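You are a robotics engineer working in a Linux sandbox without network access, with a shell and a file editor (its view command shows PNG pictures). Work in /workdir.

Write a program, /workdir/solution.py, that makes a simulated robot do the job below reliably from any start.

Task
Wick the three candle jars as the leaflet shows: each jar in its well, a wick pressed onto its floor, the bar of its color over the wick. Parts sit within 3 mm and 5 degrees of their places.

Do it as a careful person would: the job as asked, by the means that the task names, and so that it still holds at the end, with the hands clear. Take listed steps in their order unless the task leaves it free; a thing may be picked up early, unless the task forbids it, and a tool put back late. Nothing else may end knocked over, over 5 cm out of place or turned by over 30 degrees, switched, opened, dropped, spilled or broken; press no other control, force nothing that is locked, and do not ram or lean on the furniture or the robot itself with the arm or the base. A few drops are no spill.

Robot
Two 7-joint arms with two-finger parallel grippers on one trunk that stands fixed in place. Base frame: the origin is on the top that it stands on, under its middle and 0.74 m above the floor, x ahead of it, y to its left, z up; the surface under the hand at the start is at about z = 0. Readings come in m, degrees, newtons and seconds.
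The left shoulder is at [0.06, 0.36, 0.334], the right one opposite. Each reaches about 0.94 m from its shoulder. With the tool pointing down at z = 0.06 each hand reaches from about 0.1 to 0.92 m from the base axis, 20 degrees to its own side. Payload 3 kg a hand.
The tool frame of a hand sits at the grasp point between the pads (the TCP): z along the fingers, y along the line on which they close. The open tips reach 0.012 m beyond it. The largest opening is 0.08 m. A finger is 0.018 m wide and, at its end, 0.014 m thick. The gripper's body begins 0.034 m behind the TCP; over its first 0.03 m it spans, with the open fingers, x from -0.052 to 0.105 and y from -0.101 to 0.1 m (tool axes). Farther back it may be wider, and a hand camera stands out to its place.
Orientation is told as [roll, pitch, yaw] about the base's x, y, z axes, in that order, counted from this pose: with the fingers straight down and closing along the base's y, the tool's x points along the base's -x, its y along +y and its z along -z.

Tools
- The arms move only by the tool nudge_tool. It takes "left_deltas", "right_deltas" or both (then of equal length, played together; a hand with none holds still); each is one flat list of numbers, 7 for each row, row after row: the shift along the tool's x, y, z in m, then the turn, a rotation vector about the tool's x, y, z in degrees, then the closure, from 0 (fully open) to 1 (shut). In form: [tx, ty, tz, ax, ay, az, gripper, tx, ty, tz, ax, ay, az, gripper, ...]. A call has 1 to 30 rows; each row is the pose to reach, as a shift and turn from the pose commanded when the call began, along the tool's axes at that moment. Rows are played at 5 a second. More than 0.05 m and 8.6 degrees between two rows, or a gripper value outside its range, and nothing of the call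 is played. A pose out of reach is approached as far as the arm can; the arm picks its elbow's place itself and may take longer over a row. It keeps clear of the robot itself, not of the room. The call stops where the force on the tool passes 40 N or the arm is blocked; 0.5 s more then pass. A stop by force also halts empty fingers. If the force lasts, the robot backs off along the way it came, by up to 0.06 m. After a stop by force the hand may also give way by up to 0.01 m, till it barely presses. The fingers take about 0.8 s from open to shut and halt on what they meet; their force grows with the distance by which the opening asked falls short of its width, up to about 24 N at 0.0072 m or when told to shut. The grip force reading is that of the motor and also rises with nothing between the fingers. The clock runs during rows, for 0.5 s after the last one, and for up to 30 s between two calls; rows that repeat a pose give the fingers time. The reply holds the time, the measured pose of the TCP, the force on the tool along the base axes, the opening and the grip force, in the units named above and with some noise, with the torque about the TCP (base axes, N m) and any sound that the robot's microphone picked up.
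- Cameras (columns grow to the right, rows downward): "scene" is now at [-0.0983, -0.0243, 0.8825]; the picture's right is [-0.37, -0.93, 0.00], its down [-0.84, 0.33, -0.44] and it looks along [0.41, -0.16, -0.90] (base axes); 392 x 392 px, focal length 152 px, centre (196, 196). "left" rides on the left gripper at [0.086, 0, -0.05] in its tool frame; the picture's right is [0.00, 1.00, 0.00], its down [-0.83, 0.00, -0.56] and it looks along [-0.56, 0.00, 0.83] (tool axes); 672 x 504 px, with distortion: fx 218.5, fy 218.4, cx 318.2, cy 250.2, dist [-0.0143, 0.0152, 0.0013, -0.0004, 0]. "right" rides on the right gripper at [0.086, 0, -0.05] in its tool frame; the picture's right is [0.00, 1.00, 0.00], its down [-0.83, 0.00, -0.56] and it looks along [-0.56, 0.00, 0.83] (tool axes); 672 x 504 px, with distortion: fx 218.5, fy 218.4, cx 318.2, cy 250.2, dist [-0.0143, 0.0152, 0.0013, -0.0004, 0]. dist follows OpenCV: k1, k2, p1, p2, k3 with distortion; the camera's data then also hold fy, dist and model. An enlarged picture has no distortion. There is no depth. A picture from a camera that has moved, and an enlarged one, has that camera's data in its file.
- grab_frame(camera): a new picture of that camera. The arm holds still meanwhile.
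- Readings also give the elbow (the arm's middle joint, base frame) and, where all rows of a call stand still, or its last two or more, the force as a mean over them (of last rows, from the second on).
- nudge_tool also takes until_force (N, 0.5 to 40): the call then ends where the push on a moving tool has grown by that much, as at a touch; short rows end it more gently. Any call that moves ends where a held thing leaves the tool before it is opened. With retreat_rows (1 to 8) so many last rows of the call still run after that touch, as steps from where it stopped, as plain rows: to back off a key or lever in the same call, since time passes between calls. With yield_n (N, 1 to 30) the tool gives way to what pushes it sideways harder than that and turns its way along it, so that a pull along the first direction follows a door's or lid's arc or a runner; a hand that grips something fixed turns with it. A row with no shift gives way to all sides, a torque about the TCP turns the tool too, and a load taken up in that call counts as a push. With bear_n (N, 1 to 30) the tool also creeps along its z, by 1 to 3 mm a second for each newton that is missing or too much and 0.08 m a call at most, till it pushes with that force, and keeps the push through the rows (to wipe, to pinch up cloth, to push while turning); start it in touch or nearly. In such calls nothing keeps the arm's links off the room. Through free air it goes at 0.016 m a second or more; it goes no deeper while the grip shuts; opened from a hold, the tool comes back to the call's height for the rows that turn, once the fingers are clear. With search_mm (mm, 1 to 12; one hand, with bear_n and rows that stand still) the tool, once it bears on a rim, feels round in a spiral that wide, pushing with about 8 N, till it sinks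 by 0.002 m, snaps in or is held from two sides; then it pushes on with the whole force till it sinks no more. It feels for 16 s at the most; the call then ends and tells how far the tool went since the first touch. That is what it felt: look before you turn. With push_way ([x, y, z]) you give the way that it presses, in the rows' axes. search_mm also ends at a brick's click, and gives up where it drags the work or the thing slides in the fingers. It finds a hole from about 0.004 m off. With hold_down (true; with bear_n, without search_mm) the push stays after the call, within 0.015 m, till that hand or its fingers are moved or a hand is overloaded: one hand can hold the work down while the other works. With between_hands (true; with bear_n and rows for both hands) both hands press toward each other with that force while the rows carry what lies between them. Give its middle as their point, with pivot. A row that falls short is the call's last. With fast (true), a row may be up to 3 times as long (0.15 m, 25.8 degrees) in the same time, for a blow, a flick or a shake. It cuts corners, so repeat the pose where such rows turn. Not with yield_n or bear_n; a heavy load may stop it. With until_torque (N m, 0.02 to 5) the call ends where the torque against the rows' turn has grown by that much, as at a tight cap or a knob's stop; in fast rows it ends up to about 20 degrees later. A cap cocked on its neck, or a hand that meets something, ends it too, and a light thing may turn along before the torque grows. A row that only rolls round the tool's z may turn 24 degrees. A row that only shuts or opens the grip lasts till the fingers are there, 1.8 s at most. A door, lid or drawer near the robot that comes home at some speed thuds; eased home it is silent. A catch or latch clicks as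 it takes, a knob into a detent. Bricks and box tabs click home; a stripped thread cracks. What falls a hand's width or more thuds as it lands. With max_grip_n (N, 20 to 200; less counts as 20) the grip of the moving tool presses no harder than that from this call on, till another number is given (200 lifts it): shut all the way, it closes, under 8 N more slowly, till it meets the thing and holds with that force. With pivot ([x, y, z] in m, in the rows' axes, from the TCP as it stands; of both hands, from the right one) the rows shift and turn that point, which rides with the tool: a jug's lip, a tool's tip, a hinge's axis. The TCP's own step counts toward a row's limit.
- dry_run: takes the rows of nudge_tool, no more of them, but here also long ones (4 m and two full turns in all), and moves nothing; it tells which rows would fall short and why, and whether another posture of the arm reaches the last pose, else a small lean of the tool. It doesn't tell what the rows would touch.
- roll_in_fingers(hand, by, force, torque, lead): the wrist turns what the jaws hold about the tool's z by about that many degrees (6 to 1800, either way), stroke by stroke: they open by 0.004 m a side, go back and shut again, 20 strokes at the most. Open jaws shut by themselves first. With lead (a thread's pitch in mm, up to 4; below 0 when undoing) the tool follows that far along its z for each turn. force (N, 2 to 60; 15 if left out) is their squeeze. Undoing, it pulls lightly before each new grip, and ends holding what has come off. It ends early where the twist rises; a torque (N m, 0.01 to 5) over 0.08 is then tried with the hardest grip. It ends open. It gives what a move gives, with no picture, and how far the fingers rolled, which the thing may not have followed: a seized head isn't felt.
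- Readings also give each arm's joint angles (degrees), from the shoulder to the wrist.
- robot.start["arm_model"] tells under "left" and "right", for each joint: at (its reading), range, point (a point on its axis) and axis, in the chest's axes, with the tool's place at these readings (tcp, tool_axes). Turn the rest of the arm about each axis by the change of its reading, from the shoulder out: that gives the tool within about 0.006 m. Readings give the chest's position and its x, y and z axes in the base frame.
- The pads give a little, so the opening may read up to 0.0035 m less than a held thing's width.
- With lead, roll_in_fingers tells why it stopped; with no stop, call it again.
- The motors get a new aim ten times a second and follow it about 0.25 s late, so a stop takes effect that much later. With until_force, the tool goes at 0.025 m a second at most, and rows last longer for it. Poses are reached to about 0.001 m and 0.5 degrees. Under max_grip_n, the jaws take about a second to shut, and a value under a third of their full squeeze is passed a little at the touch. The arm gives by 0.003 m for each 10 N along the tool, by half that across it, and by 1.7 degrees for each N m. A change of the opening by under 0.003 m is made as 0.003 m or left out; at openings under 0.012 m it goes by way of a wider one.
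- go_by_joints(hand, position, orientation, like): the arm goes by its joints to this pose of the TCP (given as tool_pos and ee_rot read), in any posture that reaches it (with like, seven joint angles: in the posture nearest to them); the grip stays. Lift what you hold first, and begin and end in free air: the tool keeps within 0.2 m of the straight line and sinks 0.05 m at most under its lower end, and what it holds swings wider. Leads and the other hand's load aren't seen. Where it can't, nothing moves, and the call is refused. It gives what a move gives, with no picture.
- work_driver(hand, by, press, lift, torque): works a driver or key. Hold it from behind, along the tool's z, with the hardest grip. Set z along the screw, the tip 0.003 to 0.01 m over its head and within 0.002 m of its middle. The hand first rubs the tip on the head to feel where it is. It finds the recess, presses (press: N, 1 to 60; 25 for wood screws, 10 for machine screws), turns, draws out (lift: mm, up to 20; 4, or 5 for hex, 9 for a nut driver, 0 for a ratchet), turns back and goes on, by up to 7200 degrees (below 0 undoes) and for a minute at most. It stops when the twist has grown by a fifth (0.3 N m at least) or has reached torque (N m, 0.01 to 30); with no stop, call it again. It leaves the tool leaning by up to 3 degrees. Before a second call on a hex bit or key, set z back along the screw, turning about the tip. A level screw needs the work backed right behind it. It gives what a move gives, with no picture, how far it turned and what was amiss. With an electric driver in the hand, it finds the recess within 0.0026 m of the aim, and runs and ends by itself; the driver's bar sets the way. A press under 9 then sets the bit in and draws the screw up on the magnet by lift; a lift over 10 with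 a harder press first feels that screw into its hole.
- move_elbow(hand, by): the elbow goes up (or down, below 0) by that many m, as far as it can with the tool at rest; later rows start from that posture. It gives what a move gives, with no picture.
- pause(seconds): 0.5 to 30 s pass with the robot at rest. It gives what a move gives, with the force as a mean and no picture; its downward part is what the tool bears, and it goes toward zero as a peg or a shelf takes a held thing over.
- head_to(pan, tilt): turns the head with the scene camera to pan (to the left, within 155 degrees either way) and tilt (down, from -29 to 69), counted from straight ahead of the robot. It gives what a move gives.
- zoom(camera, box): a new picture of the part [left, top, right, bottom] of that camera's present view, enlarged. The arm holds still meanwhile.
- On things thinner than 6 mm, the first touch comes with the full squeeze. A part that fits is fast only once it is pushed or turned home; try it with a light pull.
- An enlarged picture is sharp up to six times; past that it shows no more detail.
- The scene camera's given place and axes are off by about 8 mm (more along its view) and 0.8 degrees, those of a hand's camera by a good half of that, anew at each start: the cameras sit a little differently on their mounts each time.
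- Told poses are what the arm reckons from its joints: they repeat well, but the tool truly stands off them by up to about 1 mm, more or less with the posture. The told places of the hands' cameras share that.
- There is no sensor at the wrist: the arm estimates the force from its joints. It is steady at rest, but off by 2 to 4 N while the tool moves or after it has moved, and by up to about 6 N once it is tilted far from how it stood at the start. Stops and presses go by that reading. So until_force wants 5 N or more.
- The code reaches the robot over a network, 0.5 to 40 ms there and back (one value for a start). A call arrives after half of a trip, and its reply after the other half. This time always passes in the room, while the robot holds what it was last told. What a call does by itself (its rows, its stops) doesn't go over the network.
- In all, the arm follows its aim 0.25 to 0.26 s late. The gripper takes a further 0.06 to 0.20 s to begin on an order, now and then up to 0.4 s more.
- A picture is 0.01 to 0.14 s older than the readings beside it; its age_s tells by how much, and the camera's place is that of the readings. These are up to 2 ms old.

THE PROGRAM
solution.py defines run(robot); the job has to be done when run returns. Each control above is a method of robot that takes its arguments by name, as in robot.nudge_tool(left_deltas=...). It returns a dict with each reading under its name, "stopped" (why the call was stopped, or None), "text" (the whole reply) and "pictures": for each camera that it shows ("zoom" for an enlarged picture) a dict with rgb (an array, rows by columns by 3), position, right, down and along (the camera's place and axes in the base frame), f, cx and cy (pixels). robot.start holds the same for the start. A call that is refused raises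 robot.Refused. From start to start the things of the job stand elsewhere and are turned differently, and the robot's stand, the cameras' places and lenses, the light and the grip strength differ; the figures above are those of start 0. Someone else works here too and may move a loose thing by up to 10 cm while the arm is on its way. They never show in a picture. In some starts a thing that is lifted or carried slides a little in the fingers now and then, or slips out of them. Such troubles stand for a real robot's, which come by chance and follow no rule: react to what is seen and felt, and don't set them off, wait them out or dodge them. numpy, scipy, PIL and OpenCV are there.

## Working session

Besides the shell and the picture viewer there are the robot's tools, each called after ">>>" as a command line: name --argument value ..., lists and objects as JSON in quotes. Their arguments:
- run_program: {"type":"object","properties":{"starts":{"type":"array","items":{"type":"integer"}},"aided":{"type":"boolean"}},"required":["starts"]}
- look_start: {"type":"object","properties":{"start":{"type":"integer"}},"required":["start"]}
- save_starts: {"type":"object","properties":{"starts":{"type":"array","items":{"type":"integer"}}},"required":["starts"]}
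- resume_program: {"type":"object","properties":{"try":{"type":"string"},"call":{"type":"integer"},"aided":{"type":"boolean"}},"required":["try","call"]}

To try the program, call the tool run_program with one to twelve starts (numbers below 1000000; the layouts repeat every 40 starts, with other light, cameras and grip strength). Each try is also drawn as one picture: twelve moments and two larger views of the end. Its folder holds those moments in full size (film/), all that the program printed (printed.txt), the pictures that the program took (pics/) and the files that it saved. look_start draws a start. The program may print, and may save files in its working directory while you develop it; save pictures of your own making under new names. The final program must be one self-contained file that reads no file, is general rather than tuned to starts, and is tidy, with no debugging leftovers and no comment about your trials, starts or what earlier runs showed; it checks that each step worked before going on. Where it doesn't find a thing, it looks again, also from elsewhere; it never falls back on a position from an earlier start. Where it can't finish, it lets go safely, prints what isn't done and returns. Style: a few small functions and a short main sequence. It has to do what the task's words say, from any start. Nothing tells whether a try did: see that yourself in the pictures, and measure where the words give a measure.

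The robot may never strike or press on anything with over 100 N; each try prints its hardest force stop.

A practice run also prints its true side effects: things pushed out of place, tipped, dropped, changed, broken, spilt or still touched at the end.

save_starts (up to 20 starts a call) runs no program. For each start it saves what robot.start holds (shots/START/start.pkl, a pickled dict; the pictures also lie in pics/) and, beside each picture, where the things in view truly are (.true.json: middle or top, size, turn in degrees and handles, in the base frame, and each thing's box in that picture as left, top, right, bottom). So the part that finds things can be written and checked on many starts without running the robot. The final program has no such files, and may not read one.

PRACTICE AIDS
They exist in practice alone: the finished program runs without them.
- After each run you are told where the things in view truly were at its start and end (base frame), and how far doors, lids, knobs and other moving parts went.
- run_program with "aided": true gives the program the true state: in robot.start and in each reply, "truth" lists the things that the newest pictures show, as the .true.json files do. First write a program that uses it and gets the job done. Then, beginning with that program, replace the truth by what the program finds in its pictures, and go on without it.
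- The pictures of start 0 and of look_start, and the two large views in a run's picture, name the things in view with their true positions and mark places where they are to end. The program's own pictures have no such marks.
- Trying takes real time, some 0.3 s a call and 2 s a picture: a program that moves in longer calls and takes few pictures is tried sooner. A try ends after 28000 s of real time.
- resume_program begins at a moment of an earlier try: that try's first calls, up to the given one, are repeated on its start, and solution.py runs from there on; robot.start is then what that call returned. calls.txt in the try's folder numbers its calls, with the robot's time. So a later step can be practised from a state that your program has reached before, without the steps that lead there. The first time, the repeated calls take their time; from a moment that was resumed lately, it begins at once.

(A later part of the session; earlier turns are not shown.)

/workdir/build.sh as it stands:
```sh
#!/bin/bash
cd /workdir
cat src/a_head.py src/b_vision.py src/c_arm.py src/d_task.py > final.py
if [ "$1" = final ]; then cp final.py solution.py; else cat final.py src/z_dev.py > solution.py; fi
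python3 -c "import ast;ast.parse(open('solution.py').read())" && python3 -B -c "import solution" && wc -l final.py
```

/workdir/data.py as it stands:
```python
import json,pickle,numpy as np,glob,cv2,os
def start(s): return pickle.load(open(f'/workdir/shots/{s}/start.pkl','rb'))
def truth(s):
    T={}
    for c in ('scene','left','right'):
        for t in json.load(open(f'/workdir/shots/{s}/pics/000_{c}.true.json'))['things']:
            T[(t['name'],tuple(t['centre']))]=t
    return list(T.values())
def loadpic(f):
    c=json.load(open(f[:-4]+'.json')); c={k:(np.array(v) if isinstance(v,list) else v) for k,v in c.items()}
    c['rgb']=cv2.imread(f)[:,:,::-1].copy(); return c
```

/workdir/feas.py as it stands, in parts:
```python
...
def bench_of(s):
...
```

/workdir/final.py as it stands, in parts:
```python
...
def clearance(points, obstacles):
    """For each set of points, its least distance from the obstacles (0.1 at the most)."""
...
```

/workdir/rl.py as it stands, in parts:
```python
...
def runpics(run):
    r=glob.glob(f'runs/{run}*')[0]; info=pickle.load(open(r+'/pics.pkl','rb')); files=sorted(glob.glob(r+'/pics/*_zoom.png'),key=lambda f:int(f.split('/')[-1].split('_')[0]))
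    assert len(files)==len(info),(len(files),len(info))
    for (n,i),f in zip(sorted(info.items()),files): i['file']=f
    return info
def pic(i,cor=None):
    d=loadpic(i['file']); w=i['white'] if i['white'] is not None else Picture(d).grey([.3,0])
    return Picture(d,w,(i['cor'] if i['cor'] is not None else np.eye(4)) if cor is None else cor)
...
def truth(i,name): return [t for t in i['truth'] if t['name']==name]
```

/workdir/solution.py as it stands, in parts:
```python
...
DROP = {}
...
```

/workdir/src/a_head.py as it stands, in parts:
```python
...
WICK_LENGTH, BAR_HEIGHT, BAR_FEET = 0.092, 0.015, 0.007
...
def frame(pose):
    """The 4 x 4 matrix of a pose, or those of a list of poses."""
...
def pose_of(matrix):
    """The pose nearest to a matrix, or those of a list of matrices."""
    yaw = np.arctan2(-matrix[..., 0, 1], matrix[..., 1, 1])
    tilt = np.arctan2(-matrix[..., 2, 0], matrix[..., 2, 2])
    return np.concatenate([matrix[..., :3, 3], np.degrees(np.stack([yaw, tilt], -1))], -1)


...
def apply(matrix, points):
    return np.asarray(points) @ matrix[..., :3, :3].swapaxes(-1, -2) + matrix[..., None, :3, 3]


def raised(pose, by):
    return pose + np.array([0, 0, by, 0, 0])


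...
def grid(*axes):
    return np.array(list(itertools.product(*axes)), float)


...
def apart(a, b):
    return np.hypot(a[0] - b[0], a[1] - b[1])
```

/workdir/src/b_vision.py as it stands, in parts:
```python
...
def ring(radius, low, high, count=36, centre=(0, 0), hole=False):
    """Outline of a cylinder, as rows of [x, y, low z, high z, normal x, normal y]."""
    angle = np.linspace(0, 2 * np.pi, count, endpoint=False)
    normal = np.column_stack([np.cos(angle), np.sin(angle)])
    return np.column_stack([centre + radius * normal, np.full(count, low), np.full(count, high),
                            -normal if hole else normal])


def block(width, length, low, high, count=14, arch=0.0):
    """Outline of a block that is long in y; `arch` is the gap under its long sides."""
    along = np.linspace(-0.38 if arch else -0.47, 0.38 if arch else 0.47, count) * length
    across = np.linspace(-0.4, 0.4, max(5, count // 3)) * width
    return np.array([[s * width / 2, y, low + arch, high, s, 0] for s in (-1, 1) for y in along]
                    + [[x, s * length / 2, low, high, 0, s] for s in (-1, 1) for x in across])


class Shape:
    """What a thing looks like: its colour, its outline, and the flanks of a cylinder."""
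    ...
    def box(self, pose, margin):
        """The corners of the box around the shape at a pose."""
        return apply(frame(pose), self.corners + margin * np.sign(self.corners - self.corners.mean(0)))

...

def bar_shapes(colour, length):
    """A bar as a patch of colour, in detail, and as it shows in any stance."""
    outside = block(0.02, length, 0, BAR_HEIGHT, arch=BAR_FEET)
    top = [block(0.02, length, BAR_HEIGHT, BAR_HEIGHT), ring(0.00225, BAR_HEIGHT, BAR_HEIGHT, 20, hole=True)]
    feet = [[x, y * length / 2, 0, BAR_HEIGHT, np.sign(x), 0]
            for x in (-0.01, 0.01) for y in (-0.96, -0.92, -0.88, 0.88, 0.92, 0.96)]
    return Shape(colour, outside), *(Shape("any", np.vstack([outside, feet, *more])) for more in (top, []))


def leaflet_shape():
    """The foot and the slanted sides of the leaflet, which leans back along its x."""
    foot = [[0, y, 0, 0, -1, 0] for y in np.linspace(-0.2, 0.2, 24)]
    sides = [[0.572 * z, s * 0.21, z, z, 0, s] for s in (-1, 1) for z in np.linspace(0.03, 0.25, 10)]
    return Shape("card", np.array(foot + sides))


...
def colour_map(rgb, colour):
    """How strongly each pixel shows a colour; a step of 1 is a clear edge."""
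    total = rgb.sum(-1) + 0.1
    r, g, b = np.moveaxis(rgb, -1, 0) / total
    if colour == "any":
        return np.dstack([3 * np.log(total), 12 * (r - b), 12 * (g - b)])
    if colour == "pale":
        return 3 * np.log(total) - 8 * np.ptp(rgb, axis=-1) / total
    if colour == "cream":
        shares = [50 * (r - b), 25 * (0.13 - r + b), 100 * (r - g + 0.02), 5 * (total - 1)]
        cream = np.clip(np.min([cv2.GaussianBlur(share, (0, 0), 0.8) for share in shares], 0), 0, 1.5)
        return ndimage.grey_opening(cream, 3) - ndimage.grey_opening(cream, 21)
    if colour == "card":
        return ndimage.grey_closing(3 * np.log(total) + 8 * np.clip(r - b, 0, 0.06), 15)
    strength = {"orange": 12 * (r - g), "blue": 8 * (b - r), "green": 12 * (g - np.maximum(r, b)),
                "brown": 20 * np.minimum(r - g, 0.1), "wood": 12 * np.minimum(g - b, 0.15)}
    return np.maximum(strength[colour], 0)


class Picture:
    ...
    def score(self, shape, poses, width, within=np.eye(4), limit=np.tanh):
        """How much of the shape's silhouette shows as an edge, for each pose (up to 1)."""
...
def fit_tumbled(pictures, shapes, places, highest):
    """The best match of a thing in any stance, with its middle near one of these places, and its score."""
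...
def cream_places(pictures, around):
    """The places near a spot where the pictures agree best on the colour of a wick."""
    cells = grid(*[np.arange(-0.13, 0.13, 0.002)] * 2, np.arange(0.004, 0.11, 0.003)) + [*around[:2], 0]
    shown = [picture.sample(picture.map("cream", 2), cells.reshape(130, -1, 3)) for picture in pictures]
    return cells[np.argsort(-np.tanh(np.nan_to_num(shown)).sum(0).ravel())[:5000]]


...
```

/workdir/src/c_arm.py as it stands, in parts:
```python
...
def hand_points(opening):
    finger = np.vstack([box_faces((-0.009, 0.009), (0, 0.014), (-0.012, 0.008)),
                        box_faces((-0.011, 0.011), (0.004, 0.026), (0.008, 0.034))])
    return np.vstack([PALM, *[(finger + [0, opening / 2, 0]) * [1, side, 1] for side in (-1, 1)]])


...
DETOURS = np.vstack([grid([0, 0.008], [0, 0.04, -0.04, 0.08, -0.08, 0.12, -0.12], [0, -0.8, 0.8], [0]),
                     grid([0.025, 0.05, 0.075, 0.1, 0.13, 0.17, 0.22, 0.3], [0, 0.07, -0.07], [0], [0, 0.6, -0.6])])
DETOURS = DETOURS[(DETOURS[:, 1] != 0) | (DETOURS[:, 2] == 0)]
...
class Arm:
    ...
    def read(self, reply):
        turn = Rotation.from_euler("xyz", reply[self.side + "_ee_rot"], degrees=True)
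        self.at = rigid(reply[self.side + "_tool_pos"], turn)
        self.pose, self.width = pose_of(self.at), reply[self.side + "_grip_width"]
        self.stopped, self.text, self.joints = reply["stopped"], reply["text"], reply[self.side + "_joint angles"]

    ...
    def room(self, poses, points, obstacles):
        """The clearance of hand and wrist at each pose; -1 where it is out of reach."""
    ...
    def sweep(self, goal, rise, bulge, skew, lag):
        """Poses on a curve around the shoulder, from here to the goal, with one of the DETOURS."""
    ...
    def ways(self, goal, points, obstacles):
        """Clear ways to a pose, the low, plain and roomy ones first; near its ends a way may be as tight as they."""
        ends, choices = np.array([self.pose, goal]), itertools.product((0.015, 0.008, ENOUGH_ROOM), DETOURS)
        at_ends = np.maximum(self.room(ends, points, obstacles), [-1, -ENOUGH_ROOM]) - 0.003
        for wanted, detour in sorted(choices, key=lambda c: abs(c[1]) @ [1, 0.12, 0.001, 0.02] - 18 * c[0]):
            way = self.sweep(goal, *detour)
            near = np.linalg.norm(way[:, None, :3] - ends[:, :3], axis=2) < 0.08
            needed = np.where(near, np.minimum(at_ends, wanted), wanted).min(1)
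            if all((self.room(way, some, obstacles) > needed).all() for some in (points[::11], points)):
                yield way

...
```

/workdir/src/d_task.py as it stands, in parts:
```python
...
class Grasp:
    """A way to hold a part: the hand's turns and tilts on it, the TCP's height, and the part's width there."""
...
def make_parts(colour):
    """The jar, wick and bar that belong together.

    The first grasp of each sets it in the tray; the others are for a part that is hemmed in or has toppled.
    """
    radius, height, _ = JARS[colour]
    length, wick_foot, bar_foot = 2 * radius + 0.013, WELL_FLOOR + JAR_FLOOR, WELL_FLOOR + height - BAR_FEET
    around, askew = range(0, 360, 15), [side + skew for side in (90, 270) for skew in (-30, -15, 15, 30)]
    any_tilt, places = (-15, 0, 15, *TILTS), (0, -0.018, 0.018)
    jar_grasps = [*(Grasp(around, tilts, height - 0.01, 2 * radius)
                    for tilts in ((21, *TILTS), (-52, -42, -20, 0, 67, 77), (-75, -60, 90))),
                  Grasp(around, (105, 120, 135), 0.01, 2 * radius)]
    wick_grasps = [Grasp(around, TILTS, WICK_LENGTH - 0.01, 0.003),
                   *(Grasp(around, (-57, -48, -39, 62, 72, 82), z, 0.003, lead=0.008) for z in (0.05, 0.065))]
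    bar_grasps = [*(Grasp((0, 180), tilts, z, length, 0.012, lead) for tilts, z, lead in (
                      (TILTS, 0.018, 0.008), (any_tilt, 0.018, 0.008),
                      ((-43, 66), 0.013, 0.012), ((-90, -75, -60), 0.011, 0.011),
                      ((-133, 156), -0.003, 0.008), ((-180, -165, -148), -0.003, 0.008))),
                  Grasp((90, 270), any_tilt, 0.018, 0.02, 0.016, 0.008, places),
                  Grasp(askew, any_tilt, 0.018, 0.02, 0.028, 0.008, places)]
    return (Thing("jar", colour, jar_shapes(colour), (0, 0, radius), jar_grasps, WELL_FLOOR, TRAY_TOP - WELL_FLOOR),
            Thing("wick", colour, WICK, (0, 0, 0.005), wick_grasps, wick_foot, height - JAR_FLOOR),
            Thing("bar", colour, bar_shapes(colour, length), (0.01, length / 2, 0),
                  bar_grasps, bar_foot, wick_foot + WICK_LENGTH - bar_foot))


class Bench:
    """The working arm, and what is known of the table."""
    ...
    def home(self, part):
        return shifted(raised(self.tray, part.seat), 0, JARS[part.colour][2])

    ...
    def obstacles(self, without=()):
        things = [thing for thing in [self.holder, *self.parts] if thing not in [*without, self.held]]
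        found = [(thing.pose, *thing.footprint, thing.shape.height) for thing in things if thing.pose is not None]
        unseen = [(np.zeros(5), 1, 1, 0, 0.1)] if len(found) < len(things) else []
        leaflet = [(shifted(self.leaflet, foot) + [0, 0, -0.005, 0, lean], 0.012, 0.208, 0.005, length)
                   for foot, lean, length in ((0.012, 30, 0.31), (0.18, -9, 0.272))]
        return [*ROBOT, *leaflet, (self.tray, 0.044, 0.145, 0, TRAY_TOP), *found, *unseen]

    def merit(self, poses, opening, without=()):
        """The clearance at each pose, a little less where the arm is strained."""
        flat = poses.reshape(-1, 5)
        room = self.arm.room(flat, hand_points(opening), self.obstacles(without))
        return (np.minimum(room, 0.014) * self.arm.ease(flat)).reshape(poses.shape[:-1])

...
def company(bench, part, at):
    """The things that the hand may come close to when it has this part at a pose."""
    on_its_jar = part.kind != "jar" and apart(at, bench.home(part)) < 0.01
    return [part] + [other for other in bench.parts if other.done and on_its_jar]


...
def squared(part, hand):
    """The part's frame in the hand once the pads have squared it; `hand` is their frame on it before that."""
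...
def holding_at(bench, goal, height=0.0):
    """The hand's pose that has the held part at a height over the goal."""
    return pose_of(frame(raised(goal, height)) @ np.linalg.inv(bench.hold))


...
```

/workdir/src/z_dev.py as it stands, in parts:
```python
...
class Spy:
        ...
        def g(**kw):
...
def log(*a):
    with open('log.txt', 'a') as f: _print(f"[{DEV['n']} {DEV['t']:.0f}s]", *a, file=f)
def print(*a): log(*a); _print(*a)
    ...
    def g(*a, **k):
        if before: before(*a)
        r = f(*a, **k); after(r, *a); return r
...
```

```bash
cd /workdir; cat > t42.py <<'E'
from feas import *
b=bench_of(21); b.tray=np.array([.3055,-.2893,0,224.8,0]); b.leaflet=np.array([.4053,-.14,0,43.625,0])
for p in b.jars+b.wicks: p.pose=b.home(p); p.done=True
part=b.bars[0]; g=part.grasps[0]; b.held,b.grasp=part,g; b.hold=squared(part,g.frames[1,0]); b.arm.opening=0
b.arm.pose=np.array([.69,-.3717,.048,34.47,39])
pts=np.vstack([hand_points(0),apply(b.hold,part.shape.surface)]); obs=b.obstacles()
print('start',b.arm.room(b.arm.pose[None],pts,obs),[round(float(b.arm.room(b.arm.pose[None],pts,[o])[0]),3) for o in obs])
hands=holding_at(b,b.home(part)+grid([0],[0],[0],[0,180],[0])); print(hands,b.merit(hands,g.opening,company(b,part,b.home(part))))
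for h in hands:
    goal=raised(h,part.entry+.016); print('goal',goal,b.arm.room(goal[None],pts,obs))
    res=[]
    for d in DETOURS:
        w=b.arm.sweep(goal,*d); r=b.arm.room(w,pts,obs); res.append((r.min(),d,r))
    for m,d,r in sorted(res,key=lambda x:-x[0])[:3]: print(d,(r*1000).round(0))
E
python3 t42.py; grep calib runs/024_start21/log.txt | cut -c1-250
```

```text
start [0.002] [0.04, 0.04, 0.04, 0.04, 0.04, 0.04, 0.04, 0.04, 0.04, 0.002, 0.003, 0.04, 0.04, 0.04, 0.04, 0.04, 0.04, 0.04, 0.04, 0.04, 0.04]
[[   0.235   -0.225    0.067 -135.2     39.   ]
 [   0.242   -0.218    0.067   44.8     39.   ]] [-0.381  0.013]
goal [   0.235   -0.225    0.143 -135.2     39.   ] [-1.]
[0. 0. 0. 0.] [    2.   -32.   -62.   -70.   -77.   -67.   -56.   -42.   -29.   -17.   -17.   -17.   -17.   -17.   -17.   -17.   -17.   -14.    -0.    13.    18.    16.    19.    22. -1000. -1000. -1000. -1000.
 -1000. -1000. -1000. -1000. -1000. -1000.]
[0.   0.04 0.   0.  ] [    2.   -33.   -58.   -62.   -68.   -76.   -70.   -59.   -47.   -32.   -18.   -17.   -17.   -17.   -17.   -17.   -17.   -17.   -17.   -16.     1.    18.    22.    22.    25. -1000. -1000. -1000.
 -1000. -1000. -1000. -1000. -1000. -1000.]
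[ 0.    0.04 -0.8   0.  ] [    2.   -32.   -62.   -67.   -76.   -71.   -61.   -49.   -37.   -22.   -17.   -17.   -17.   -17.   -17.   -17.   -17.   -17.   -17.   -16.    -1.    15.    26.    22.    25. -1000. -1000. -1000.
 -1000. -1000. -1000. -1000. -1000. -1000.]
goal [ 0.242 -0.218  0.143 44.8   39.   ] [0.018]
[ 0.17 -0.07  0.    0.  ] [ 1.  1.  2.  8. 33. 40. 34. 13.  6. 14. 26. 28. 40. 40. 40. 40. 40. 40. 40. 40. 40. 40. 40. 40. 40. 18.]
[ 0.17 -0.07  0.    0.6 ] [ 1.  1.  2.  8. 33. 40. 35. 13.  6. 11. 24. 28. 35. 40. 40. 40. 40. 40. 40. 40. 40. 40. 40. 40. 40. 18.]
[ 0.17 -0.07  0.   -0.6 ] [ 1.  1.  2.  8. 33. 40. 34. 13.  7. 15. 26. 29. 40. 40. 40. 40. 40. 40. 40. 40. 40. 40. 40. 40. 40. 18.]
[19 25s] calib [-0.002   0.0003  0.0008] [ 1.3932 -0.1667  0.7373] tray [ 0.3057 -0.289   0.     44.848   0.    ] leaflet [ 0.4052 -0.1397  0.     43.625   0.    ] res mm [0.4 0.5 0.7 0.3 0.3 0.5 0.4 0.7 1.2 0.2 0.3 0.5 0.1]
[34 46s] calib [-0.0019 -0.0008  0.0006] [ 1.2156 -0.1892  0.7731] tray [ 0.3055 -0.2893  0.     44.8018  0.    ] leaflet [ 0.405 -0.14   0.    43.625  0.   ] res mm [0.7 1.1 1.2 0.3 0.3 0.6 0.5 0.2 1.4 0.4 0.4 0.4 0.2 0.1 0.6 0.6 0.5 0.1 0.7 0.1]
```

```bash
cd /workdir; python3 - <<'E'
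p='src/c_arm.py'; s=open(p).read()
s=s.replace("near = np.linalg.norm(way[:, None, :3] - ends[:, :3], axis=2) < 0.08","near = np.linalg.norm(way[:, None, :2] - ends[:, :2], axis=2) < 0.08")
open(p,'w').write(s)
E
./build.sh; cat > t43.py <<'E'
from rl import *
import sys,ast,time,os
def cases(kind):
    out=[]
    for r in sorted(glob.glob('runs/018*')):
        I=runpics(r[5:]); txt=open(r+'/log.txt').read()
        for m in re.finditer(r'\[(\d+) \d+s\] WIDE (\w+ \w+) \[([^\]]*)\] (\{.*\})\n.*CLOSE.*(\[.*\])',txt):
            T=ast.literal_eval(m[4]); ks=eval(m[5])
            if m[2].endswith(kind) and ks: out.append((r[5:],m[2],[I[k] for k in ks],T))
    for r in sorted(glob.glob('runs/019*')+glob.glob('runs/02[2-9]*')+glob.glob('runs/03*')):
        if not os.path.exists(r+'/pics.pkl'): continue
        I=runpics(r[5:]); txt=open(r+'/log.txt').read()
        for m in re.finditer(r'\[(\d+) \d+s\] examined (\w+) (\w+ \w+) \[([^\]]*)\] views (\d)',txt):
            if not m[3].endswith(kind) or m[5]=='0': continue
            ks=[k for k in sorted(I) if k<=int(m[1])][-int(m[5]):]; q=np.array(m[4].split(),float); c=m[3].split()[0]
            T=[t for k in ks for t in truth(I[k],{'jar':c+' candle jar','bar':c+' centering bar','wick':'wick'}[kind])]
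            if T: out.append((r[5:]+':'+m[1],m[3],[I[k] for k in ks],min(T,key=lambda t:apart(t['centre'],q))))
    return out
if __name__=='__main__':
  for name,part,infos,T in cases('bar')[::int(sys.argv[1])]:
    b=Bench(None); t=[x for x in b.parts if x.name==part][0]; P=[pic(i) for i in infos]
    holes=[ring(.00225,z,z,16) for z in (BAR_FEET,BAR_HEIGHT)]
    new=Shape('any',np.vstack([t.tumbled.outline,*holes])); o=f"{name} {part} true {T['tilt']}"
    c=np.array(T['centre'])+[.003,-.002,0]; places=grid(c[:1],c[1:2],[c[2],c[2],.01,.04,.07])
    for sh in (t.tumbled,new):
        q,s=fit_tumbled(P,(t.patch,sh),places,.08); f=pose_of(frame(q)@frame([0,0,.015,0,180]))
        sf=np.mean([p.score(x,[f],.0012)[0] for p in P for x in (t.patch,sh)])
        o+=f" | tilt {q[4]:.0f} s {s:.2f} flipped {sf:.2f} e {np.round((t.shape.box(q,0).mean(0)-T['centre'])*1000,1)}"
    print(o,flush=True)
E
python3 t43.py 1
```

```text
1214 final.py
018_start10 orange bar true 180 | tilt -179 s 0.92 flipped 0.52 e [ 1.6 -0.4 -0.4] | tilt 180 s 0.86 flipped 0.51 e [ 1.5 -0.6 -0.4]
018_start3 orange bar true 0 | tilt -0 s 0.92 flipped 0.45 e [-0.1  1.  -0.5] | tilt -0 s 0.84 flipped 0.40 e [-0.5  0.4 -0.5]
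018_start3 blue bar true 180 | tilt -176 s 0.90 flipped 0.57 e [-0.5  0.1  0.1] | tilt 177 s 0.86 flipped 0.56 e [-0.9  0.2  0.1]
018_start6 orange bar true 180 | tilt -180 s 0.90 flipped 0.53 e [-1.6 -0.5 -0.5] | tilt -180 s 0.86 flipped 0.54 e [-1.1  0.3 -0.5]
018_start9 green bar true 180 | tilt 179 s 0.92 flipped 0.69 e [-0.3  0.4 -0.4] | tilt -179 s 0.88 flipped 0.64 e [-0.2  0.4 -0.3]
023_start27:233 orange bar true 180 | tilt -180 s 0.95 flipped 0.49 e [ 0.1  0.1 -0.5] | tilt 179 s 0.90 flipped 0.46 e [ 0.1 -0.  -0.3]
023_start27:289 orange bar true 180 | tilt -179 s 0.92 flipped 0.67 e [-0.4  0.5 -0.3] | tilt 180 s 0.87 flipped 0.67 e [-0.4  0.6 -0.4]
023_start27:395 orange bar true 180 | tilt -178 s 0.92 flipped 0.63 e [-0.7  0.  -0.2] | tilt -178 s 0.88 flipped 0.68 e [-0.4  0.2  0.1]
023_start27:422 orange bar true 180 | tilt -180 s 0.95 flipped 0.71 e [-0.   0.5 -0.4] | tilt 179 s 0.90 flipped 0.69 e [ 0.1  0.5 -0.3]
023_start27:476 orange bar true 180 | tilt 179 s 0.92 flipped 0.70 e [ 0.3 -0.1 -0.4] | tilt 179 s 0.87 flipped 0.67 e [ 0.3 -0.1 -0.4]
023_start27:503 orange bar true 180 | tilt -179 s 0.92 flipped 0.68 e [-0.5  0.4 -0.3] | tilt -178 s 0.88 flipped 0.69 e [-0.3  0.5 -0.2]
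023_start27:545 orange bar true 180 | tilt -180 s 0.92 flipped 0.68 e [ 0.1  0.2 -0.5] | tilt -179 s 0.87 flipped 0.64 e [ 0.1  0.1 -0.3]
023_start27:572 orange bar true 180 | tilt -179 s 0.92 flipped 0.70 e [-0.4  0.8 -0.4] | tilt 179 s 0.88 flipped 0.70 e [-0.2  0.5 -0.3]
023_start27:607 orange bar true 180 | tilt -179 s 0.92 flipped 0.66 e [-0.8  0.5 -0.3] | tilt -180 s 0.88 flipped 0.65 e [-0.8  0.5 -0.4]
023_start27:667 orange bar true 180 | tilt 180 s 0.95 flipped 0.56 e [-0.2  0.6 -0.5] | tilt -180 s 0.91 flipped 0.54 e [-0.4  0.8 -0.5]
024_start21:215 orange bar true 0 | tilt 180 s 0.91 flipped 0.72 e [-1.1 -2.7 -0.4] | tilt 0 s 0.87 flipped 0.69 e [ 0.2 -2.7 -0.5]
024_start21:245 orange bar true 90 | tilt 90 s 0.94 flipped 0.50 e [ 1.  -2.3  0.6] | tilt 90 s 0.88 flipped 0.52 e [ 0.8 -2.3  0.7]
024_start21:267 orange bar true 90 | tilt 91 s 0.95 flipped 0.50 e [ 0.6 -2.5  0.5] | tilt 91 s 0.90 flipped 0.50 e [ 0.7 -2.4  0.7]
024_start21:343 orange bar true 0 | tilt -0 s 0.95 flipped 0.56 e [ 1.1 -2.7 -0.5] | tilt -0 s 0.88 flipped 0.46 e [ 1.  -2.9 -0.5]
```

```bash
cd /workdir; python3 - <<'E'
p='src/b_vision.py'; s=open(p).read()
a=s.index('def bar_shapes('); b=s.index('def leaflet_shape(')
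s=s[:a]+'''def bar_shapes(colour, length):
    """A bar as a patch of colour, in detail, and as it shows in any stance."""
    outside, top = block(0.02, length, 0, BAR_HEIGHT, arch=BAR_FEET), block(0.02, length, BAR_HEIGHT, BAR_HEIGHT)
    hole, hole_below = (ring(0.00225, z, z, 20, hole=True) for z in (BAR_HEIGHT, BAR_FEET))
    feet = [[x, y * length / 2, 0, BAR_HEIGHT, np.sign(x), 0]
            for x in (-0.01, 0.01) for y in (-0.96, -0.92, -0.88, 0.88, 0.92, 0.96)]
    return Shape(colour, outside), *(Shape("any", np.vstack([outside, feet, hole, more])) for more in (top, hole_below))


'''+s[b:]
open(p,'w').write(s)
E
./build.sh; cat > t44.py <<'E'
from t43 import *
import final
C=cases('wick'); old=final.colour_map
def make(a,bb,c):
    def cm(rgb,colour):
        if colour!='cream': return old(rgb,colour)
        total = rgb.sum(-1) + 0.1; r, g, b = np.moveaxis(rgb, -1, 0) / total
        shares = [50 * (r - b)+a*np.maximum(total-1.8,0), 25 * (bb - r + b)+c*np.maximum(total-1.6,0), 100 * (r - g + 0.02), 5 * (total - 1)]
        cream = np.clip(np.min([cv2.GaussianBlur(share, (0, 0), 0.8) for share in shares], 0), 0, 1.5)
        return ndimage.grey_opening(cream, 3) - ndimage.grey_opening(cream, 21)
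    return cm
for name,part,infos,T in C:
    if name in ('022_start10:203','022_start6:250','022_start6:306'): continue
    b=Bench(None); t=[x for x in b.parts if x.name==part][0]; b.tray=infos[0]['tray']; b.leaflet=np.array([2,0,0,0,0.])
    for j in b.jars: j.pose=b.home(j)
    obs=b.obstacles([b.holder,*b.wicks,*b.bars])+[([*c['centre'][:2],0,0,0],0,0,.005,.11) for i in infos for c in truth(i,'wick') if apart(c['centre'],T['centre'])>.005 and not c['tilt']]
    o=f"{name} true {T['tilt']} z {T['centre'][2]}"
    for par in eval(sys.argv[1]):
        final.colour_map=make(*par); P=[pic(i) for i in infos]
        pl=cream_places(P,np.array(T['centre'])+[.03,-.02,0]); pl=pl[clearance(pl[:,None],obs)>0.003][:300]
        q,s=fit_tumbled(P,(t.patch,t.tumbled),pl,.08)
        o+=f" | tilt {q[4]:.0f} s {s:.2f} e {np.linalg.norm(t.shape.box(q,0).mean(0)-T['centre'])*1000:.1f}"
    print(o,flush=True)
E
python3 t44.py "[(0,.13,0),(1.5,.13,0),(1.5,.11,0),(1.5,.10,1.5)]"
```

```text
1214 final.py
018_start10 true 0 z 0.06 | tilt 0 s 0.75 e 1.5 | tilt 0 s 0.76 e 1.5 | tilt 0 s 0.73 e 1.6 | tilt 0 s 0.69 e 1.4
018_start10 true 0 z 0.046 | tilt 0 s 0.67 e 1.0 | tilt 0 s 0.68 e 0.7 | tilt -0 s 0.66 e 0.9 | tilt 0 s 0.63 e 0.9
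018_start10 true 0 z 0.046 | tilt 0 s 0.68 e 0.9 | tilt 0 s 0.70 e 1.0 | tilt -0 s 0.68 e 1.3 | tilt 0 s 0.67 e 1.4
018_start3 true 103 z 0.011 | tilt -100 s 0.62 e 4.2 | tilt 102 s 0.64 e 1.9 | tilt -101 s 0.64 e 1.8 | tilt 100 s 0.62 e 3.8
018_start3 true 0 z 0.046 | tilt 0 s 0.67 e 1.9 | tilt -0 s 0.64 e 2.0 | tilt 0 s 0.55 e 2.0 | tilt 0 s 0.59 e 1.9
018_start6 true 0 z 0.046 | tilt -0 s 0.53 e 1.0 | tilt 0 s 0.53 e 1.2 | tilt 0 s 0.42 e 1.4 | tilt -1 s 0.39 e 1.8
018_start6 true 0 z 0.046 | tilt -0 s 0.61 e 1.2 | tilt 0 s 0.61 e 1.4 | tilt -0 s 0.50 e 1.5 | tilt -1 s 0.46 e 1.5
018_start6 true 0 z 0.046 | tilt 0 s 0.69 e 0.8 | tilt 0 s 0.69 e 0.9 | tilt 0 s 0.62 e 0.9 | tilt -0 s 0.57 e 0.8
018_start9 true 0 z 0.046 | tilt 0 s 0.66 e 0.7 | tilt 0 s 0.66 e 1.2 | tilt 1 s 0.62 e 1.2 | tilt -0 s 0.62 e 1.0
018_start9 true 0 z 0.046 | tilt -0 s 0.71 e 0.7 | tilt 0 s 0.70 e 0.7 | tilt 0 s 0.66 e 0.8 | tilt 0 s 0.66 e 0.6
018_start9 true 83 z 0.015 | tilt 83 s 0.76 e 0.4 | tilt -83 s 0.76 e 0.4 | tilt 83 s 0.78 e 0.6 | tilt -83 s 0.78 e 0.6
019_start10:127 true 0 z 0.07 | tilt -0 s 0.75 e 1.4 | tilt 0 s 0.76 e 1.1 | tilt 0 s 0.75 e 1.2 | tilt 0 s 0.73 e 1.1
019_start6:169 true 0 z 0.046 | tilt 0 s 0.70 e 1.4 | tilt 0 s 0.69 e 1.3 | tilt 0 s 0.62 e 1.4 | tilt -0 s 0.58 e 1.5
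019_start6:187 true 0 z 0.046 | tilt -0 s 0.67 e 1.4 | tilt -0 s 0.67 e 1.2 | tilt 0 s 0.59 e 1.3 | tilt 0 s 0.55 e 1.3
022_start10:128 true 0 z 0.07 | tilt -0 s 0.73 e 0.5 | tilt -0 s 0.75 e 0.6 | tilt -0 s 0.75 e 0.6 | tilt -0 s 0.74 e 0.6
022_start10:146 true 0 z 0.07 | tilt -0 s 0.74 e 0.9 | tilt 0 s 0.75 e 0.7 | tilt -0 s 0.75 e 0.6 | tilt 0 s 0.74 e 1.0
022_start10:194 true 95 z 0.006 | tilt 25 s 0.41 e 96.7 | tilt 95 s 0.65 e 2.2 | tilt -95 s 0.65 e 2.8 | tilt 96 s 0.66 e 2.6
022_start6:160 true 0 z 0.046 | tilt 0 s 0.72 e 1.4 | tilt -0 s 0.70 e 1.4 | tilt 0 s 0.65 e 1.6 | tilt 0 s 0.63 e 1.6
022_start6:222 true 95 z 0.006 | tilt 95 s 0.69 e 1.2 | tilt -95 s 0.70 e 1.2 | tilt 95 s 0.69 e 1.2 | tilt 95 s 0.70 e 1.1
```

```bash
cd /workdir; python3 - <<'E'
p='src/b_vision.py'; s=open(p).read()
old="        shares = [50 * (r - b), 25 * (0.13 - r + b), 100 * (r - g + 0.02), 5 * (total - 1)]\n"
assert old in s
s=s.replace(old,"        glare = 1.5 * np.maximum(total - 1.8, 0)\n        shares = [50 * (r - b) + glare, 25 * (0.13 - r + b), 100 * (r - g + 0.02), 5 * (total - 1)]\n")
open(p,'w').write(s)
p='src/d_task.py'; s=open(p).read()
old="""                   *(Grasp(around, (-57, -48, -39, 62, 72, 82), z, 0.003, lead=0.008) for z in (0.05, 0.065))]
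"""
assert old in s
s=s.replace(old,"""                   *(Grasp(around, tilts, z, 0.003, lead=0.008)
                     for tilts in ((-57, -48, -39, 62, 72, 82), (-95, 95, 110, 125)) for z in (0.05, 0.03))]
""".replace("(0.05, 0.03)","(0.045, 0.065)"))
open(p,'w').write(s)
E
./build.sh; cat >> solution.py <<'E'
DROP.update({'green wick': (0.0,0.0,0), 'orange wick': (0.15,0.12,-60), 'orange bar': (0.13,0.07,-58), 'green bar': (0.13,0.16,-58)})
E
```

```text
1216 final.py
```

>>> run_program --starts '[6,10,3]' --aided true

```text
start 6: the program ran to its end; ended at 773 s after 527 calls; force stops 0; side effects: none; picture: runs/025_start6/film.png
truly, at the start (base frame, m): orange candle jar middle [0.375, 0.181, 0.023], turned 17.0 degrees; orange centering bar middle [0.055, -0.15, 0.008], turned 50.0 degrees; green candle jar middle [0.488, 0.271, 0.029], turned -95.0 degrees; green centering bar middle [0.209, -0.151, 0.008], turned 63.0 degrees; blue candle jar middle [0.307, 0.493, 0.035], turned 79.0 degrees; blue centering bar middle [0.26, 0.073, 0.008], turned -107.0 degrees; leaflet middle [0.609, 0.1, 0.133], turned -121.0 degrees
truly, at the end (base frame, m): orange candle jar middle [0.345, 0.328, 0.033], turned 63.0 degrees; orange centering bar middle [0.055, -0.15, 0.008], turned 50.0 degrees; green candle jar middle [0.281, 0.264, 0.039], turned -110.0 degrees; green centering bar middle [0.209, -0.151, 0.008], turned 63.0 degrees; blue candle jar middle [0.212, 0.195, 0.045], turned -11.0 degrees; blue centering bar middle [0.26, 0.073, 0.008], turned -107.0 degrees; wick middle [0.281, 0.264, 0.063], turned -124.0 degrees; wick middle [0.391, 0.472, 0.006], turned 101.0 degrees; wick middle [0.212, 0.195, 0.063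], turned -98.0 degrees
Trying again: the arm was held up on its way (dropped).
Trying again: the arm was held up on its way (dropped).
Trying again: the arm was held up on its way (stopped in row 13 (left hand): the held thing left the tool; the commanded pose is now the measured one).
Stopped: too many mishaps with the orange wick. Not done: orange wick, orange bar, green bar, blue bar

start 10: the program ran to its end; ended at 894 s after 700 calls; force stops 0; side effects: none; picture: runs/025_start10/film.png
truly, at the start (base frame, m): orange candle jar middle [0.338, -0.114, 0.023], turned 15.0 degrees; orange centering bar middle [0.547, -0.328, 0.008], turned 62.0 degrees; green candle jar middle [0.257, 0.077, 0.029], turned -177.0 degrees; green centering bar middle [0.697, -0.562, 0.008], turned 100.0 degrees; blue candle jar middle [0.378, -0.207, 0.035], turned -44.0 degrees; blue centering bar middle [0.366, -0.504, 0.008], turned 25.0 degrees; wick middle [0.543, -0.449, 0.052], turned -74.0 degrees; wick middle [0.558, -0.501, 0.052], turned -74.0 degrees; wick middle [0.573, -0.554, 0.052], turned -74.0 degrees; leaflet middle [0.569, -0.064, 0.133], turned -29.0 degrees; wick holder middle [0.558, -0.501, 0.007], turned -74.0 degrees
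truly, at the end (base frame, m): orange candle jar middle [0.238, -0.221, 0.033], turned 15.0 degrees; orange centering bar middle [0.547, -0.328, 0.008], turned 62.0 degrees; green candle jar middle [0.302, -0.285, 0.039], turned 122.0 degrees; green centering bar middle [0.697, -0.562, 0.008], turned 100.0 degrees; blue candle jar middle [0.371, -0.353, 0.045], turned -74.0 degrees; blue centering bar middle [0.366, -0.504, 0.008], turned 25.0 degrees; wick middle [0.371, -0.353, 0.063], turned -60.0 degrees; wick middle [0.436, -0.236, 0.006], turned -79.0 degrees; wick middle [0.302, -0.285, 0.063], turned -71.0 degrees; leaflet middle [0.569, -0.064, 0.133], turned -29.0 degrees; wick holder middle [0.558, -0.501, 0.007], turned -74.0 degrees
Trying again: the arm was held up on its way (dropped).
Trying again: the green wick is not in the fingers.
Trying again: not found: green wick.
Trying again: the arm was held up on its way (dropped).
Trying again: the green wick is not in the fingers.
Trying again: not found: orange wick.
Trying again: not found: orange wick.
Trying again: the orange wick is not in the fingers.
Stopped: too many mishaps with the orange wick. Not done: orange wick, orange bar, green bar, blue bar

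start 3: the program ran to its end; ended at 788 s after 772 calls; force stops 0; side effects: none; picture: runs/025_start3/film.png
truly, at the start (base frame, m): orange candle jar middle [0.212, 0.02, 0.023], turned -103.0 degrees; orange centering bar middle [0.685, -0.305, 0.008], turned 45.0 degrees; green candle jar middle [0.387, -0.266, 0.029], turned -71.0 degrees; green centering bar middle [0.489, -0.25, 0.008], turned -45.0 degrees; blue candle jar middle [0.278, -0.095, 0.035], turned -97.0 degrees; blue centering bar middle [0.309, -0.498, 0.008], turned 77.0 degrees; wick middle [0.557, -0.359, 0.052], turned -41.0 degrees; wick middle [0.598, -0.395, 0.052], turned -41.0 degrees; wick middle [0.64, -0.432, 0.052], turned -41.0 degrees; leaflet middle [0.564, -0.032, 0.133], turned -57.0 degrees; wick holder middle [0.598, -0.395, 0.007], turned -41.0 degrees
truly, at the end (base frame, m): orange candle jar middle [0.238, -0.22, 0.033], turned -118.0 degrees; orange centering bar middle [0.685, -0.305, 0.008], turned 45.0 degrees; green candle jar middle [0.302, -0.285, 0.039], turned -101.0 degrees; green centering bar middle [0.489, -0.25, 0.008], turned -45.0 degrees; blue candle jar middle [0.371, -0.354, 0.045], turned -142.0 degrees; blue centering bar middle [0.309, -0.498, 0.008], turned 77.0 degrees; wick middle [0.371, -0.354, 0.063], turned -41.0 degrees; wick middle [0.47, -0.662, 0.006], turned -58.0 degrees; wick middle [0.302, -0.285, 0.063], turned -36.0 degrees; wick holder middle [0.598, -0.395, 0.007], turned -41.0 degrees
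Trying again: the arm was held up on its way (dropped).
Trying again: the arm was held up on its way (dropped).
Trying again: the orange wick is not between the fingers.
Stopped: too many mishaps with the orange wick. Not done: orange wick, orange bar, green bar, blue bar
```

```bash
cd /workdir; for r in 025_start6 025_start10 025_start3; do echo == $r; grep -v "hold slide\|calib\|force on the tool\|tray shift\|survey\|dry\| sighted\|made room\|attempt open\|taken" runs/$r/log.txt | awk '/DROPPED/{f=1} f' | sed 's/  */ /g; s/ hold \[.*//; s/polar \[[^]]*\] //; s/\(merit -\?0\.[0-9][0-9][0-9][0-9]\)[0-9]*/\1/' | cut -c1-140 | head -32; done
```

```text
== 025_start6
[141 174s] DROPPED green wick [ 0.2799 0.2645 0.1639 -31.2555 29.8043]
[141 174s] Trying again: the arm was held up on its way (dropped).
[152 185s] examined True green wick [ 0.2797 0.2648 0.0333 -154.4535 0. ] views 3 score 0.49 e[-1.3 0.8 14.5]
[158 195s] grip green wick [ 0.2814 0.2639 0.1153 -19.4535 30. ] merit 0.0139
[174 212s] seated, off mm [ 1.3 -0.1 0.6]
[181 219s] grip orange wick [ 0.1607 -0.0409 0.088 -60. 30. ] merit 0.0139
[192 236s] FELL SHORT [ 0.337 0.1785 0.1196 -25.0506 -30.4 ] of [ 0.3369 0.1783 0.2 -24.8835 -30.1169] [94.6, -19.9, -78.4, 165.5, -133.1, 1
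[193 238s] DROPPED orange wick [ 0.3369 0.1783 0.12 -24.8835 -30.1169]
[193 238s] Trying again: the arm was held up on its way (dropped).
[195 239s] FELL SHORT [ 0.337 0.1784 0.12 -25.0506 -30.4 ] of [ 0.337 0.1784 0.18 -25.0506 -30.4 ] [94.4, -20.0, -78.1, 165.5, -133.0, 17.6,
[197 240s] FELL SHORT [ 0.337 0.1784 0.12 -25.0506 -30.4 ] of [ 0.337 0.1784 0.35 -25.0506 -30.4 ] [94.4, -20.0, -78.1, 165.5, -133.0, 17.6,
[198 244s] BY JOINTS [43.9, -24.7, 0.9, 138.9, 0.4, 95.7, -0.6]
[207 253s] examined True orange wick [ 0.3886 0.1551 0.01 -25.3419 -94.8062] views 3 score 0.68 e[-0.1 0.4 0.3] TILT 95
[213 264s] grip orange wick [ 0.3456 0.1751 0.0171 -25.3419 30.1938] merit 0.0139
[224 285s] put down [ 0.5977 0.4608 0.0772 -84.1425 35.1 ]
[234 297s] examined True orange wick [ 0.6011 0.4143 0.01 -84.0015 -96.4918] views 3 score 0.64 e[-1.6 -1. -1.1] TILT 95
[240 309s] grip orange wick [ 0.5966 0.4613 0.0172 95.9985 39.4918] merit 0.0123
[252 334s] put down [ 0.5599 0.4614 0.1086 -78.1572 -34.9 ]
[262 347s] examined True orange wick [ 0.5607 0.4567 0.01 -73.5458 94.859 ] views 3 score 0.67 e[-1.6 0.5 0.2] TILT 95
[269 363s] grip blue wick [ 0.1167 -0.0743 0.088 -90. 30. ] merit 0.0139
[288 385s] seated, off mm [-0.7 0.1 -0.8]
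[296 394s] grip orange wick [ 0.5744 0.4155 0.0172 -73.5458 37.859 ] merit 0.0077
[308 417s] put down [ 0.5197 0.4535 0.1038 -122.8859 -34.8002]
[318 429s] examined True orange wick [ 0.5161 0.448 0.01 57.0261 -95.2683] views 3 score 0.71 e[-1.4 1.2 -0.1] TILT 95
[324 441s] grip orange wick [ 0.4914 0.4095 0.0159 57.0261 -13.2683] merit 0.0065
[335 464s] put down [ 0.49 0.4055 0.1099 6.1921 59.9024]
[344 471s] examined True orange wick [ 0.4868 0.4054 0.01 6.4505 -95.2743] views 3 score 0.67 e[-1. 0.4 -0.1] TILT 95
[350 483s] grip orange wick [ 0.4404 0.4005 0.0171 6.4505 29.7257] merit 0.0139
[357 496s] nudge {} [0.5318, 0.4151, 0.0502] [0.0, 33.5, 74.5] w 0.0 F [-1.1, -0.6, 1.5] [] the held thing left the tool; the comman
[357 496s] Trying again: the arm was held up on its way (stopped in row 13 (left hand): the held thing left the tool; the commanded pose is 
[368 506s] examined True orange wick [ 0.5358 0.4547 0.01 64.4995 -95.1155] views 3 score 0.69 e[-0.6 1. 0. ] TILT 95
[374 518s] grip orange wick [ 0.5162 0.4131 0.0159 64.4995 -13.1155] merit 0.0097
== 025_start10
[123 145s] DROPPED green wick [ 0.3024 -0.2851 0.2175 12.6367 30.3002]
[123 145s] Trying again: the arm was held up on its way (dropped).
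[134 157s] examined True green wick [ 0.3026 -0.286 0.0487 107.9691 -0. ] views 3 score 0.49 e[ 0.6 -1. 30. ]
[140 169s] grip green wick [ 0.303 -0.285 0.1307 17.9691 30. ] merit 0.0139
[144 174s] Trying again: the green wick is not in the fingers.
[155 184s] examined True green wick [ 0.3027 -0.286 0.0487 110.5192 0. ] views 3 score 0.49 e[ 0.7 -1. 30. ]
[192 238s] Trying again: not found: green wick.
[204 253s] examined True green wick [ 0.3024 -0.286 0.0483 -94.0021 0. ] views 3 score 0.51 e[ 0.4 -1. 29.5]
[210 266s] grip orange wick [ 0.5581 -0.5028 0.088 -15. 30. ] merit 0.0139
[222 285s] DROPPED orange wick [ 0.3828 -0.2628 0.12 29.5406 -30.2 ]
[222 285s] Trying again: the arm was held up on its way (dropped).
[224 287s] FELL SHORT [ 0.3833 -0.2618 0.2011 29.4502 -30.1 ] of [ 0.383 -0.263 0.2602 29.4502 -30.1 ] [-10.3, -34.6, 44.3, 173.7, 89.7, 20.
[234 297s] examined True orange wick [ 0.4398 -0.2335 0.0105 -154.9257 95.0291] views 3 score 0.66 e[3. 0.4 0.5] TILT 95
[241 309s] grip orange wick [ 0.3923 -0.2556 0.0171 25.0743 29.9709] merit 0.0139
[252 326s] put down [ 0.4363 -0.2382 0.0768 17.8844 35.3002]
[262 334s] examined True orange wick [ 0.4876 -0.2216 0.0113 -162.0897 95.3235] views 3 score 0.67 e[ 2.7 -0.4 1.1] TILT 95
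[269 346s] grip orange wick [ 0.4429 -0.2358 0.0171 17.9103 29.6765] merit 0.0139
[280 364s] put down [ 0.4812 -0.2708 0.0779 12. 34.8 ]
[290 372s] examined True orange wick [ 0.5264 -0.2625 0.0103 -168.4671 94.5919] views 3 score 0.67 e[ 2.2 -0.5 0.7] TILT 95
[297 383s] grip blue wick [ 0.5444 -0.449 0.088 -15. 30. ] merit 0.0139
[313 402s] seated, off mm [0.5 0.9 0.7]
[322 408s] grip green wick [ 0.3024 -0.2848 0.1303 -4.0021 30. ] merit 0.0139
[326 413s] Trying again: the green wick is not in the fingers.
[337 423s] examined True green wick [ 0.3015 -0.2844 0.0319 -62.591 0. ] views 3 score 0.47 e[-0.5 0.6 13.2]
[344 434s] grip green wick [ 0.3043 -0.2841 0.1139 42.409 30. ] merit 0.0139
[359 450s] seated, off mm [0.6 0.4 4.9]
[367 458s] grip orange wick [ 0.4793 -0.2727 0.0171 11.5329 30.4081] merit 0.0139
[378 477s] put down [ 0.436 -0.2381 0.0763 17.8571 34.8 ]
[387 484s] examined True orange wick [ 0.4786 -0.2233 0.01 18.4085 -95.5335] views 3 score 0.65 e[-0.1 -0.6 -0.3] TILT 95
[399 497s] grip orange wick [ 0.4357 -0.2376 0.0171 18.4085 29.4665] merit 0.0139
[410 516s] put down [ 0.4813 -0.2703 0.0764 12.015 35.1002]
[419 523s] examined True orange wick [ 0.5255 -0.2618 0.01 -168.876 96.2103] views 3 score 0.63 e[ 0.4 -0.5 -0.8] TILT 95
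== 025_start3
[132 153s] DROPPED green wick [ 0.3008 -0.2845 0.1929 13.998 30.1077]
[132 153s] Trying again: the arm was held up on its way (dropped).
[143 165s] examined True green wick [ 0.3009 -0.2844 0.0311 129.6846 -0. ] views 3 score 0.50 e[-1.1 0.6 12.3]
[149 178s] grip green wick [ 0.3026 -0.2839 0.1131 24.6846 30. ] merit 0.0139
[164 192s] seated, off mm [-0.1 -0.1 4. ]
[171 199s] grip orange wick [ 0.5983 -0.3941 0.088 0. 30. ] merit 0.0139
[182 216s] DROPPED orange wick [ 0.3865 -0.2336 0.12 26.3417 -29.8995]
[182 216s] Trying again: the arm was held up on its way (dropped).
[194 228s] examined True orange wick [ 0.4348 -0.2078 0.01 25.8114 -95.0325] views 3 score 0.70 e[-0.8 0.6 0.1] TILT 95
[200 239s] grip orange wick [ 0.3924 -0.2275 0.0171 25.8114 29.9675] merit 0.0121
[211 261s] put down [ 0.4981 -0.5491 0.0765 72.2861 34.901 ]
[245 272s] examined True orange wick [ 0.5112 -0.5038 0.0101 -107.9608 95.0218] views 3 score 0.67 e[-0.7 1.3 0.1] TILT 95
[251 285s] grip orange wick [ 0.4981 -0.5471 0.0172 -107.9608 38.0218] merit 0.0124
[262 305s] put down [ 0.5234 -0.5735 0.1064 -114.0141 -34.8002]
[327 324s] examined True orange wick [ 0.5212 -0.5776 0.01 -109.2612 94.4269] views 3 score 0.68 e[-0.7 1.8 0.6] TILT 95
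[333 336s] grip blue wick [ 0.5565 -0.3579 0.088 0. 30. ] merit 0.0139
[352 356s] seated, off mm [ 0.3 -0.5 0.1]
[372 378s] grip orange wick [ 0.5064 -0.6204 0.0172 -109.2612 37.4269] merit 0.0125
[374 381s] NOT SIGHTED orange wick score 0.29
[374 381s] Trying again: the orange wick is not between the fingers.
[442 398s] examined True orange wick [ 0.521 -0.5781 0.01 70.4907 -94.7494] views 3 score 0.67 e[-1. 1.4 0.3] TILT 95
[448 412s] grip orange wick [ 0.5055 -0.6232 0.0159 70.4907 -12.7494] merit 0.0100
[459 432s] put down [ 0.519 -0.5647 0.1141 -24.1865 59.9 ]
[495 442s] examined True orange wick [ 0.5171 -0.5633 0.0101 150.2553 94.7563] views 3 score 0.72 e[-1. 0.1 0.3] TILT 95
[501 453s] grip orange wick [ 0.4769 -0.5393 0.0159 -29.7447 -12.7563] merit 0.0093
[512 473s] put down [ 0.5182 -0.5638 0.1123 -24.2134 60. ]
[550 482s] examined True orange wick [ 0.5162 -0.5633 0.01 156.2605 94.7749] views 3 score 0.70 e[-1.1 -0.2 0.3] TILT 95
[556 495s] grip orange wick [ 0.4733 -0.5435 0.0159 -23.7395 -12.7749] merit 0.0092
[567 517s] put down [ 0.5189 -0.5642 0.1104 -24.0727 59.7002]
[625 527s] examined True orange wick [ 0.5162 -0.5642 0.01 163.236 94.5615] views 3 score 0.69 e[ 0. -0.2 0.4] TILT 95
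[631 540s] grip orange wick [ 0.4707 -0.5499 0.0159 -16.764 -12.5615] merit 0.0093
[640 559s] FELL SHORT [ 0.494 -0.6091 0.0527 -29.6727 59.7002] of [ 0.4945 -0.6109 0.0413 -30. 60. ] [-163.5, -99.1, 95.4, 74.2, 62.6, 133.1
```

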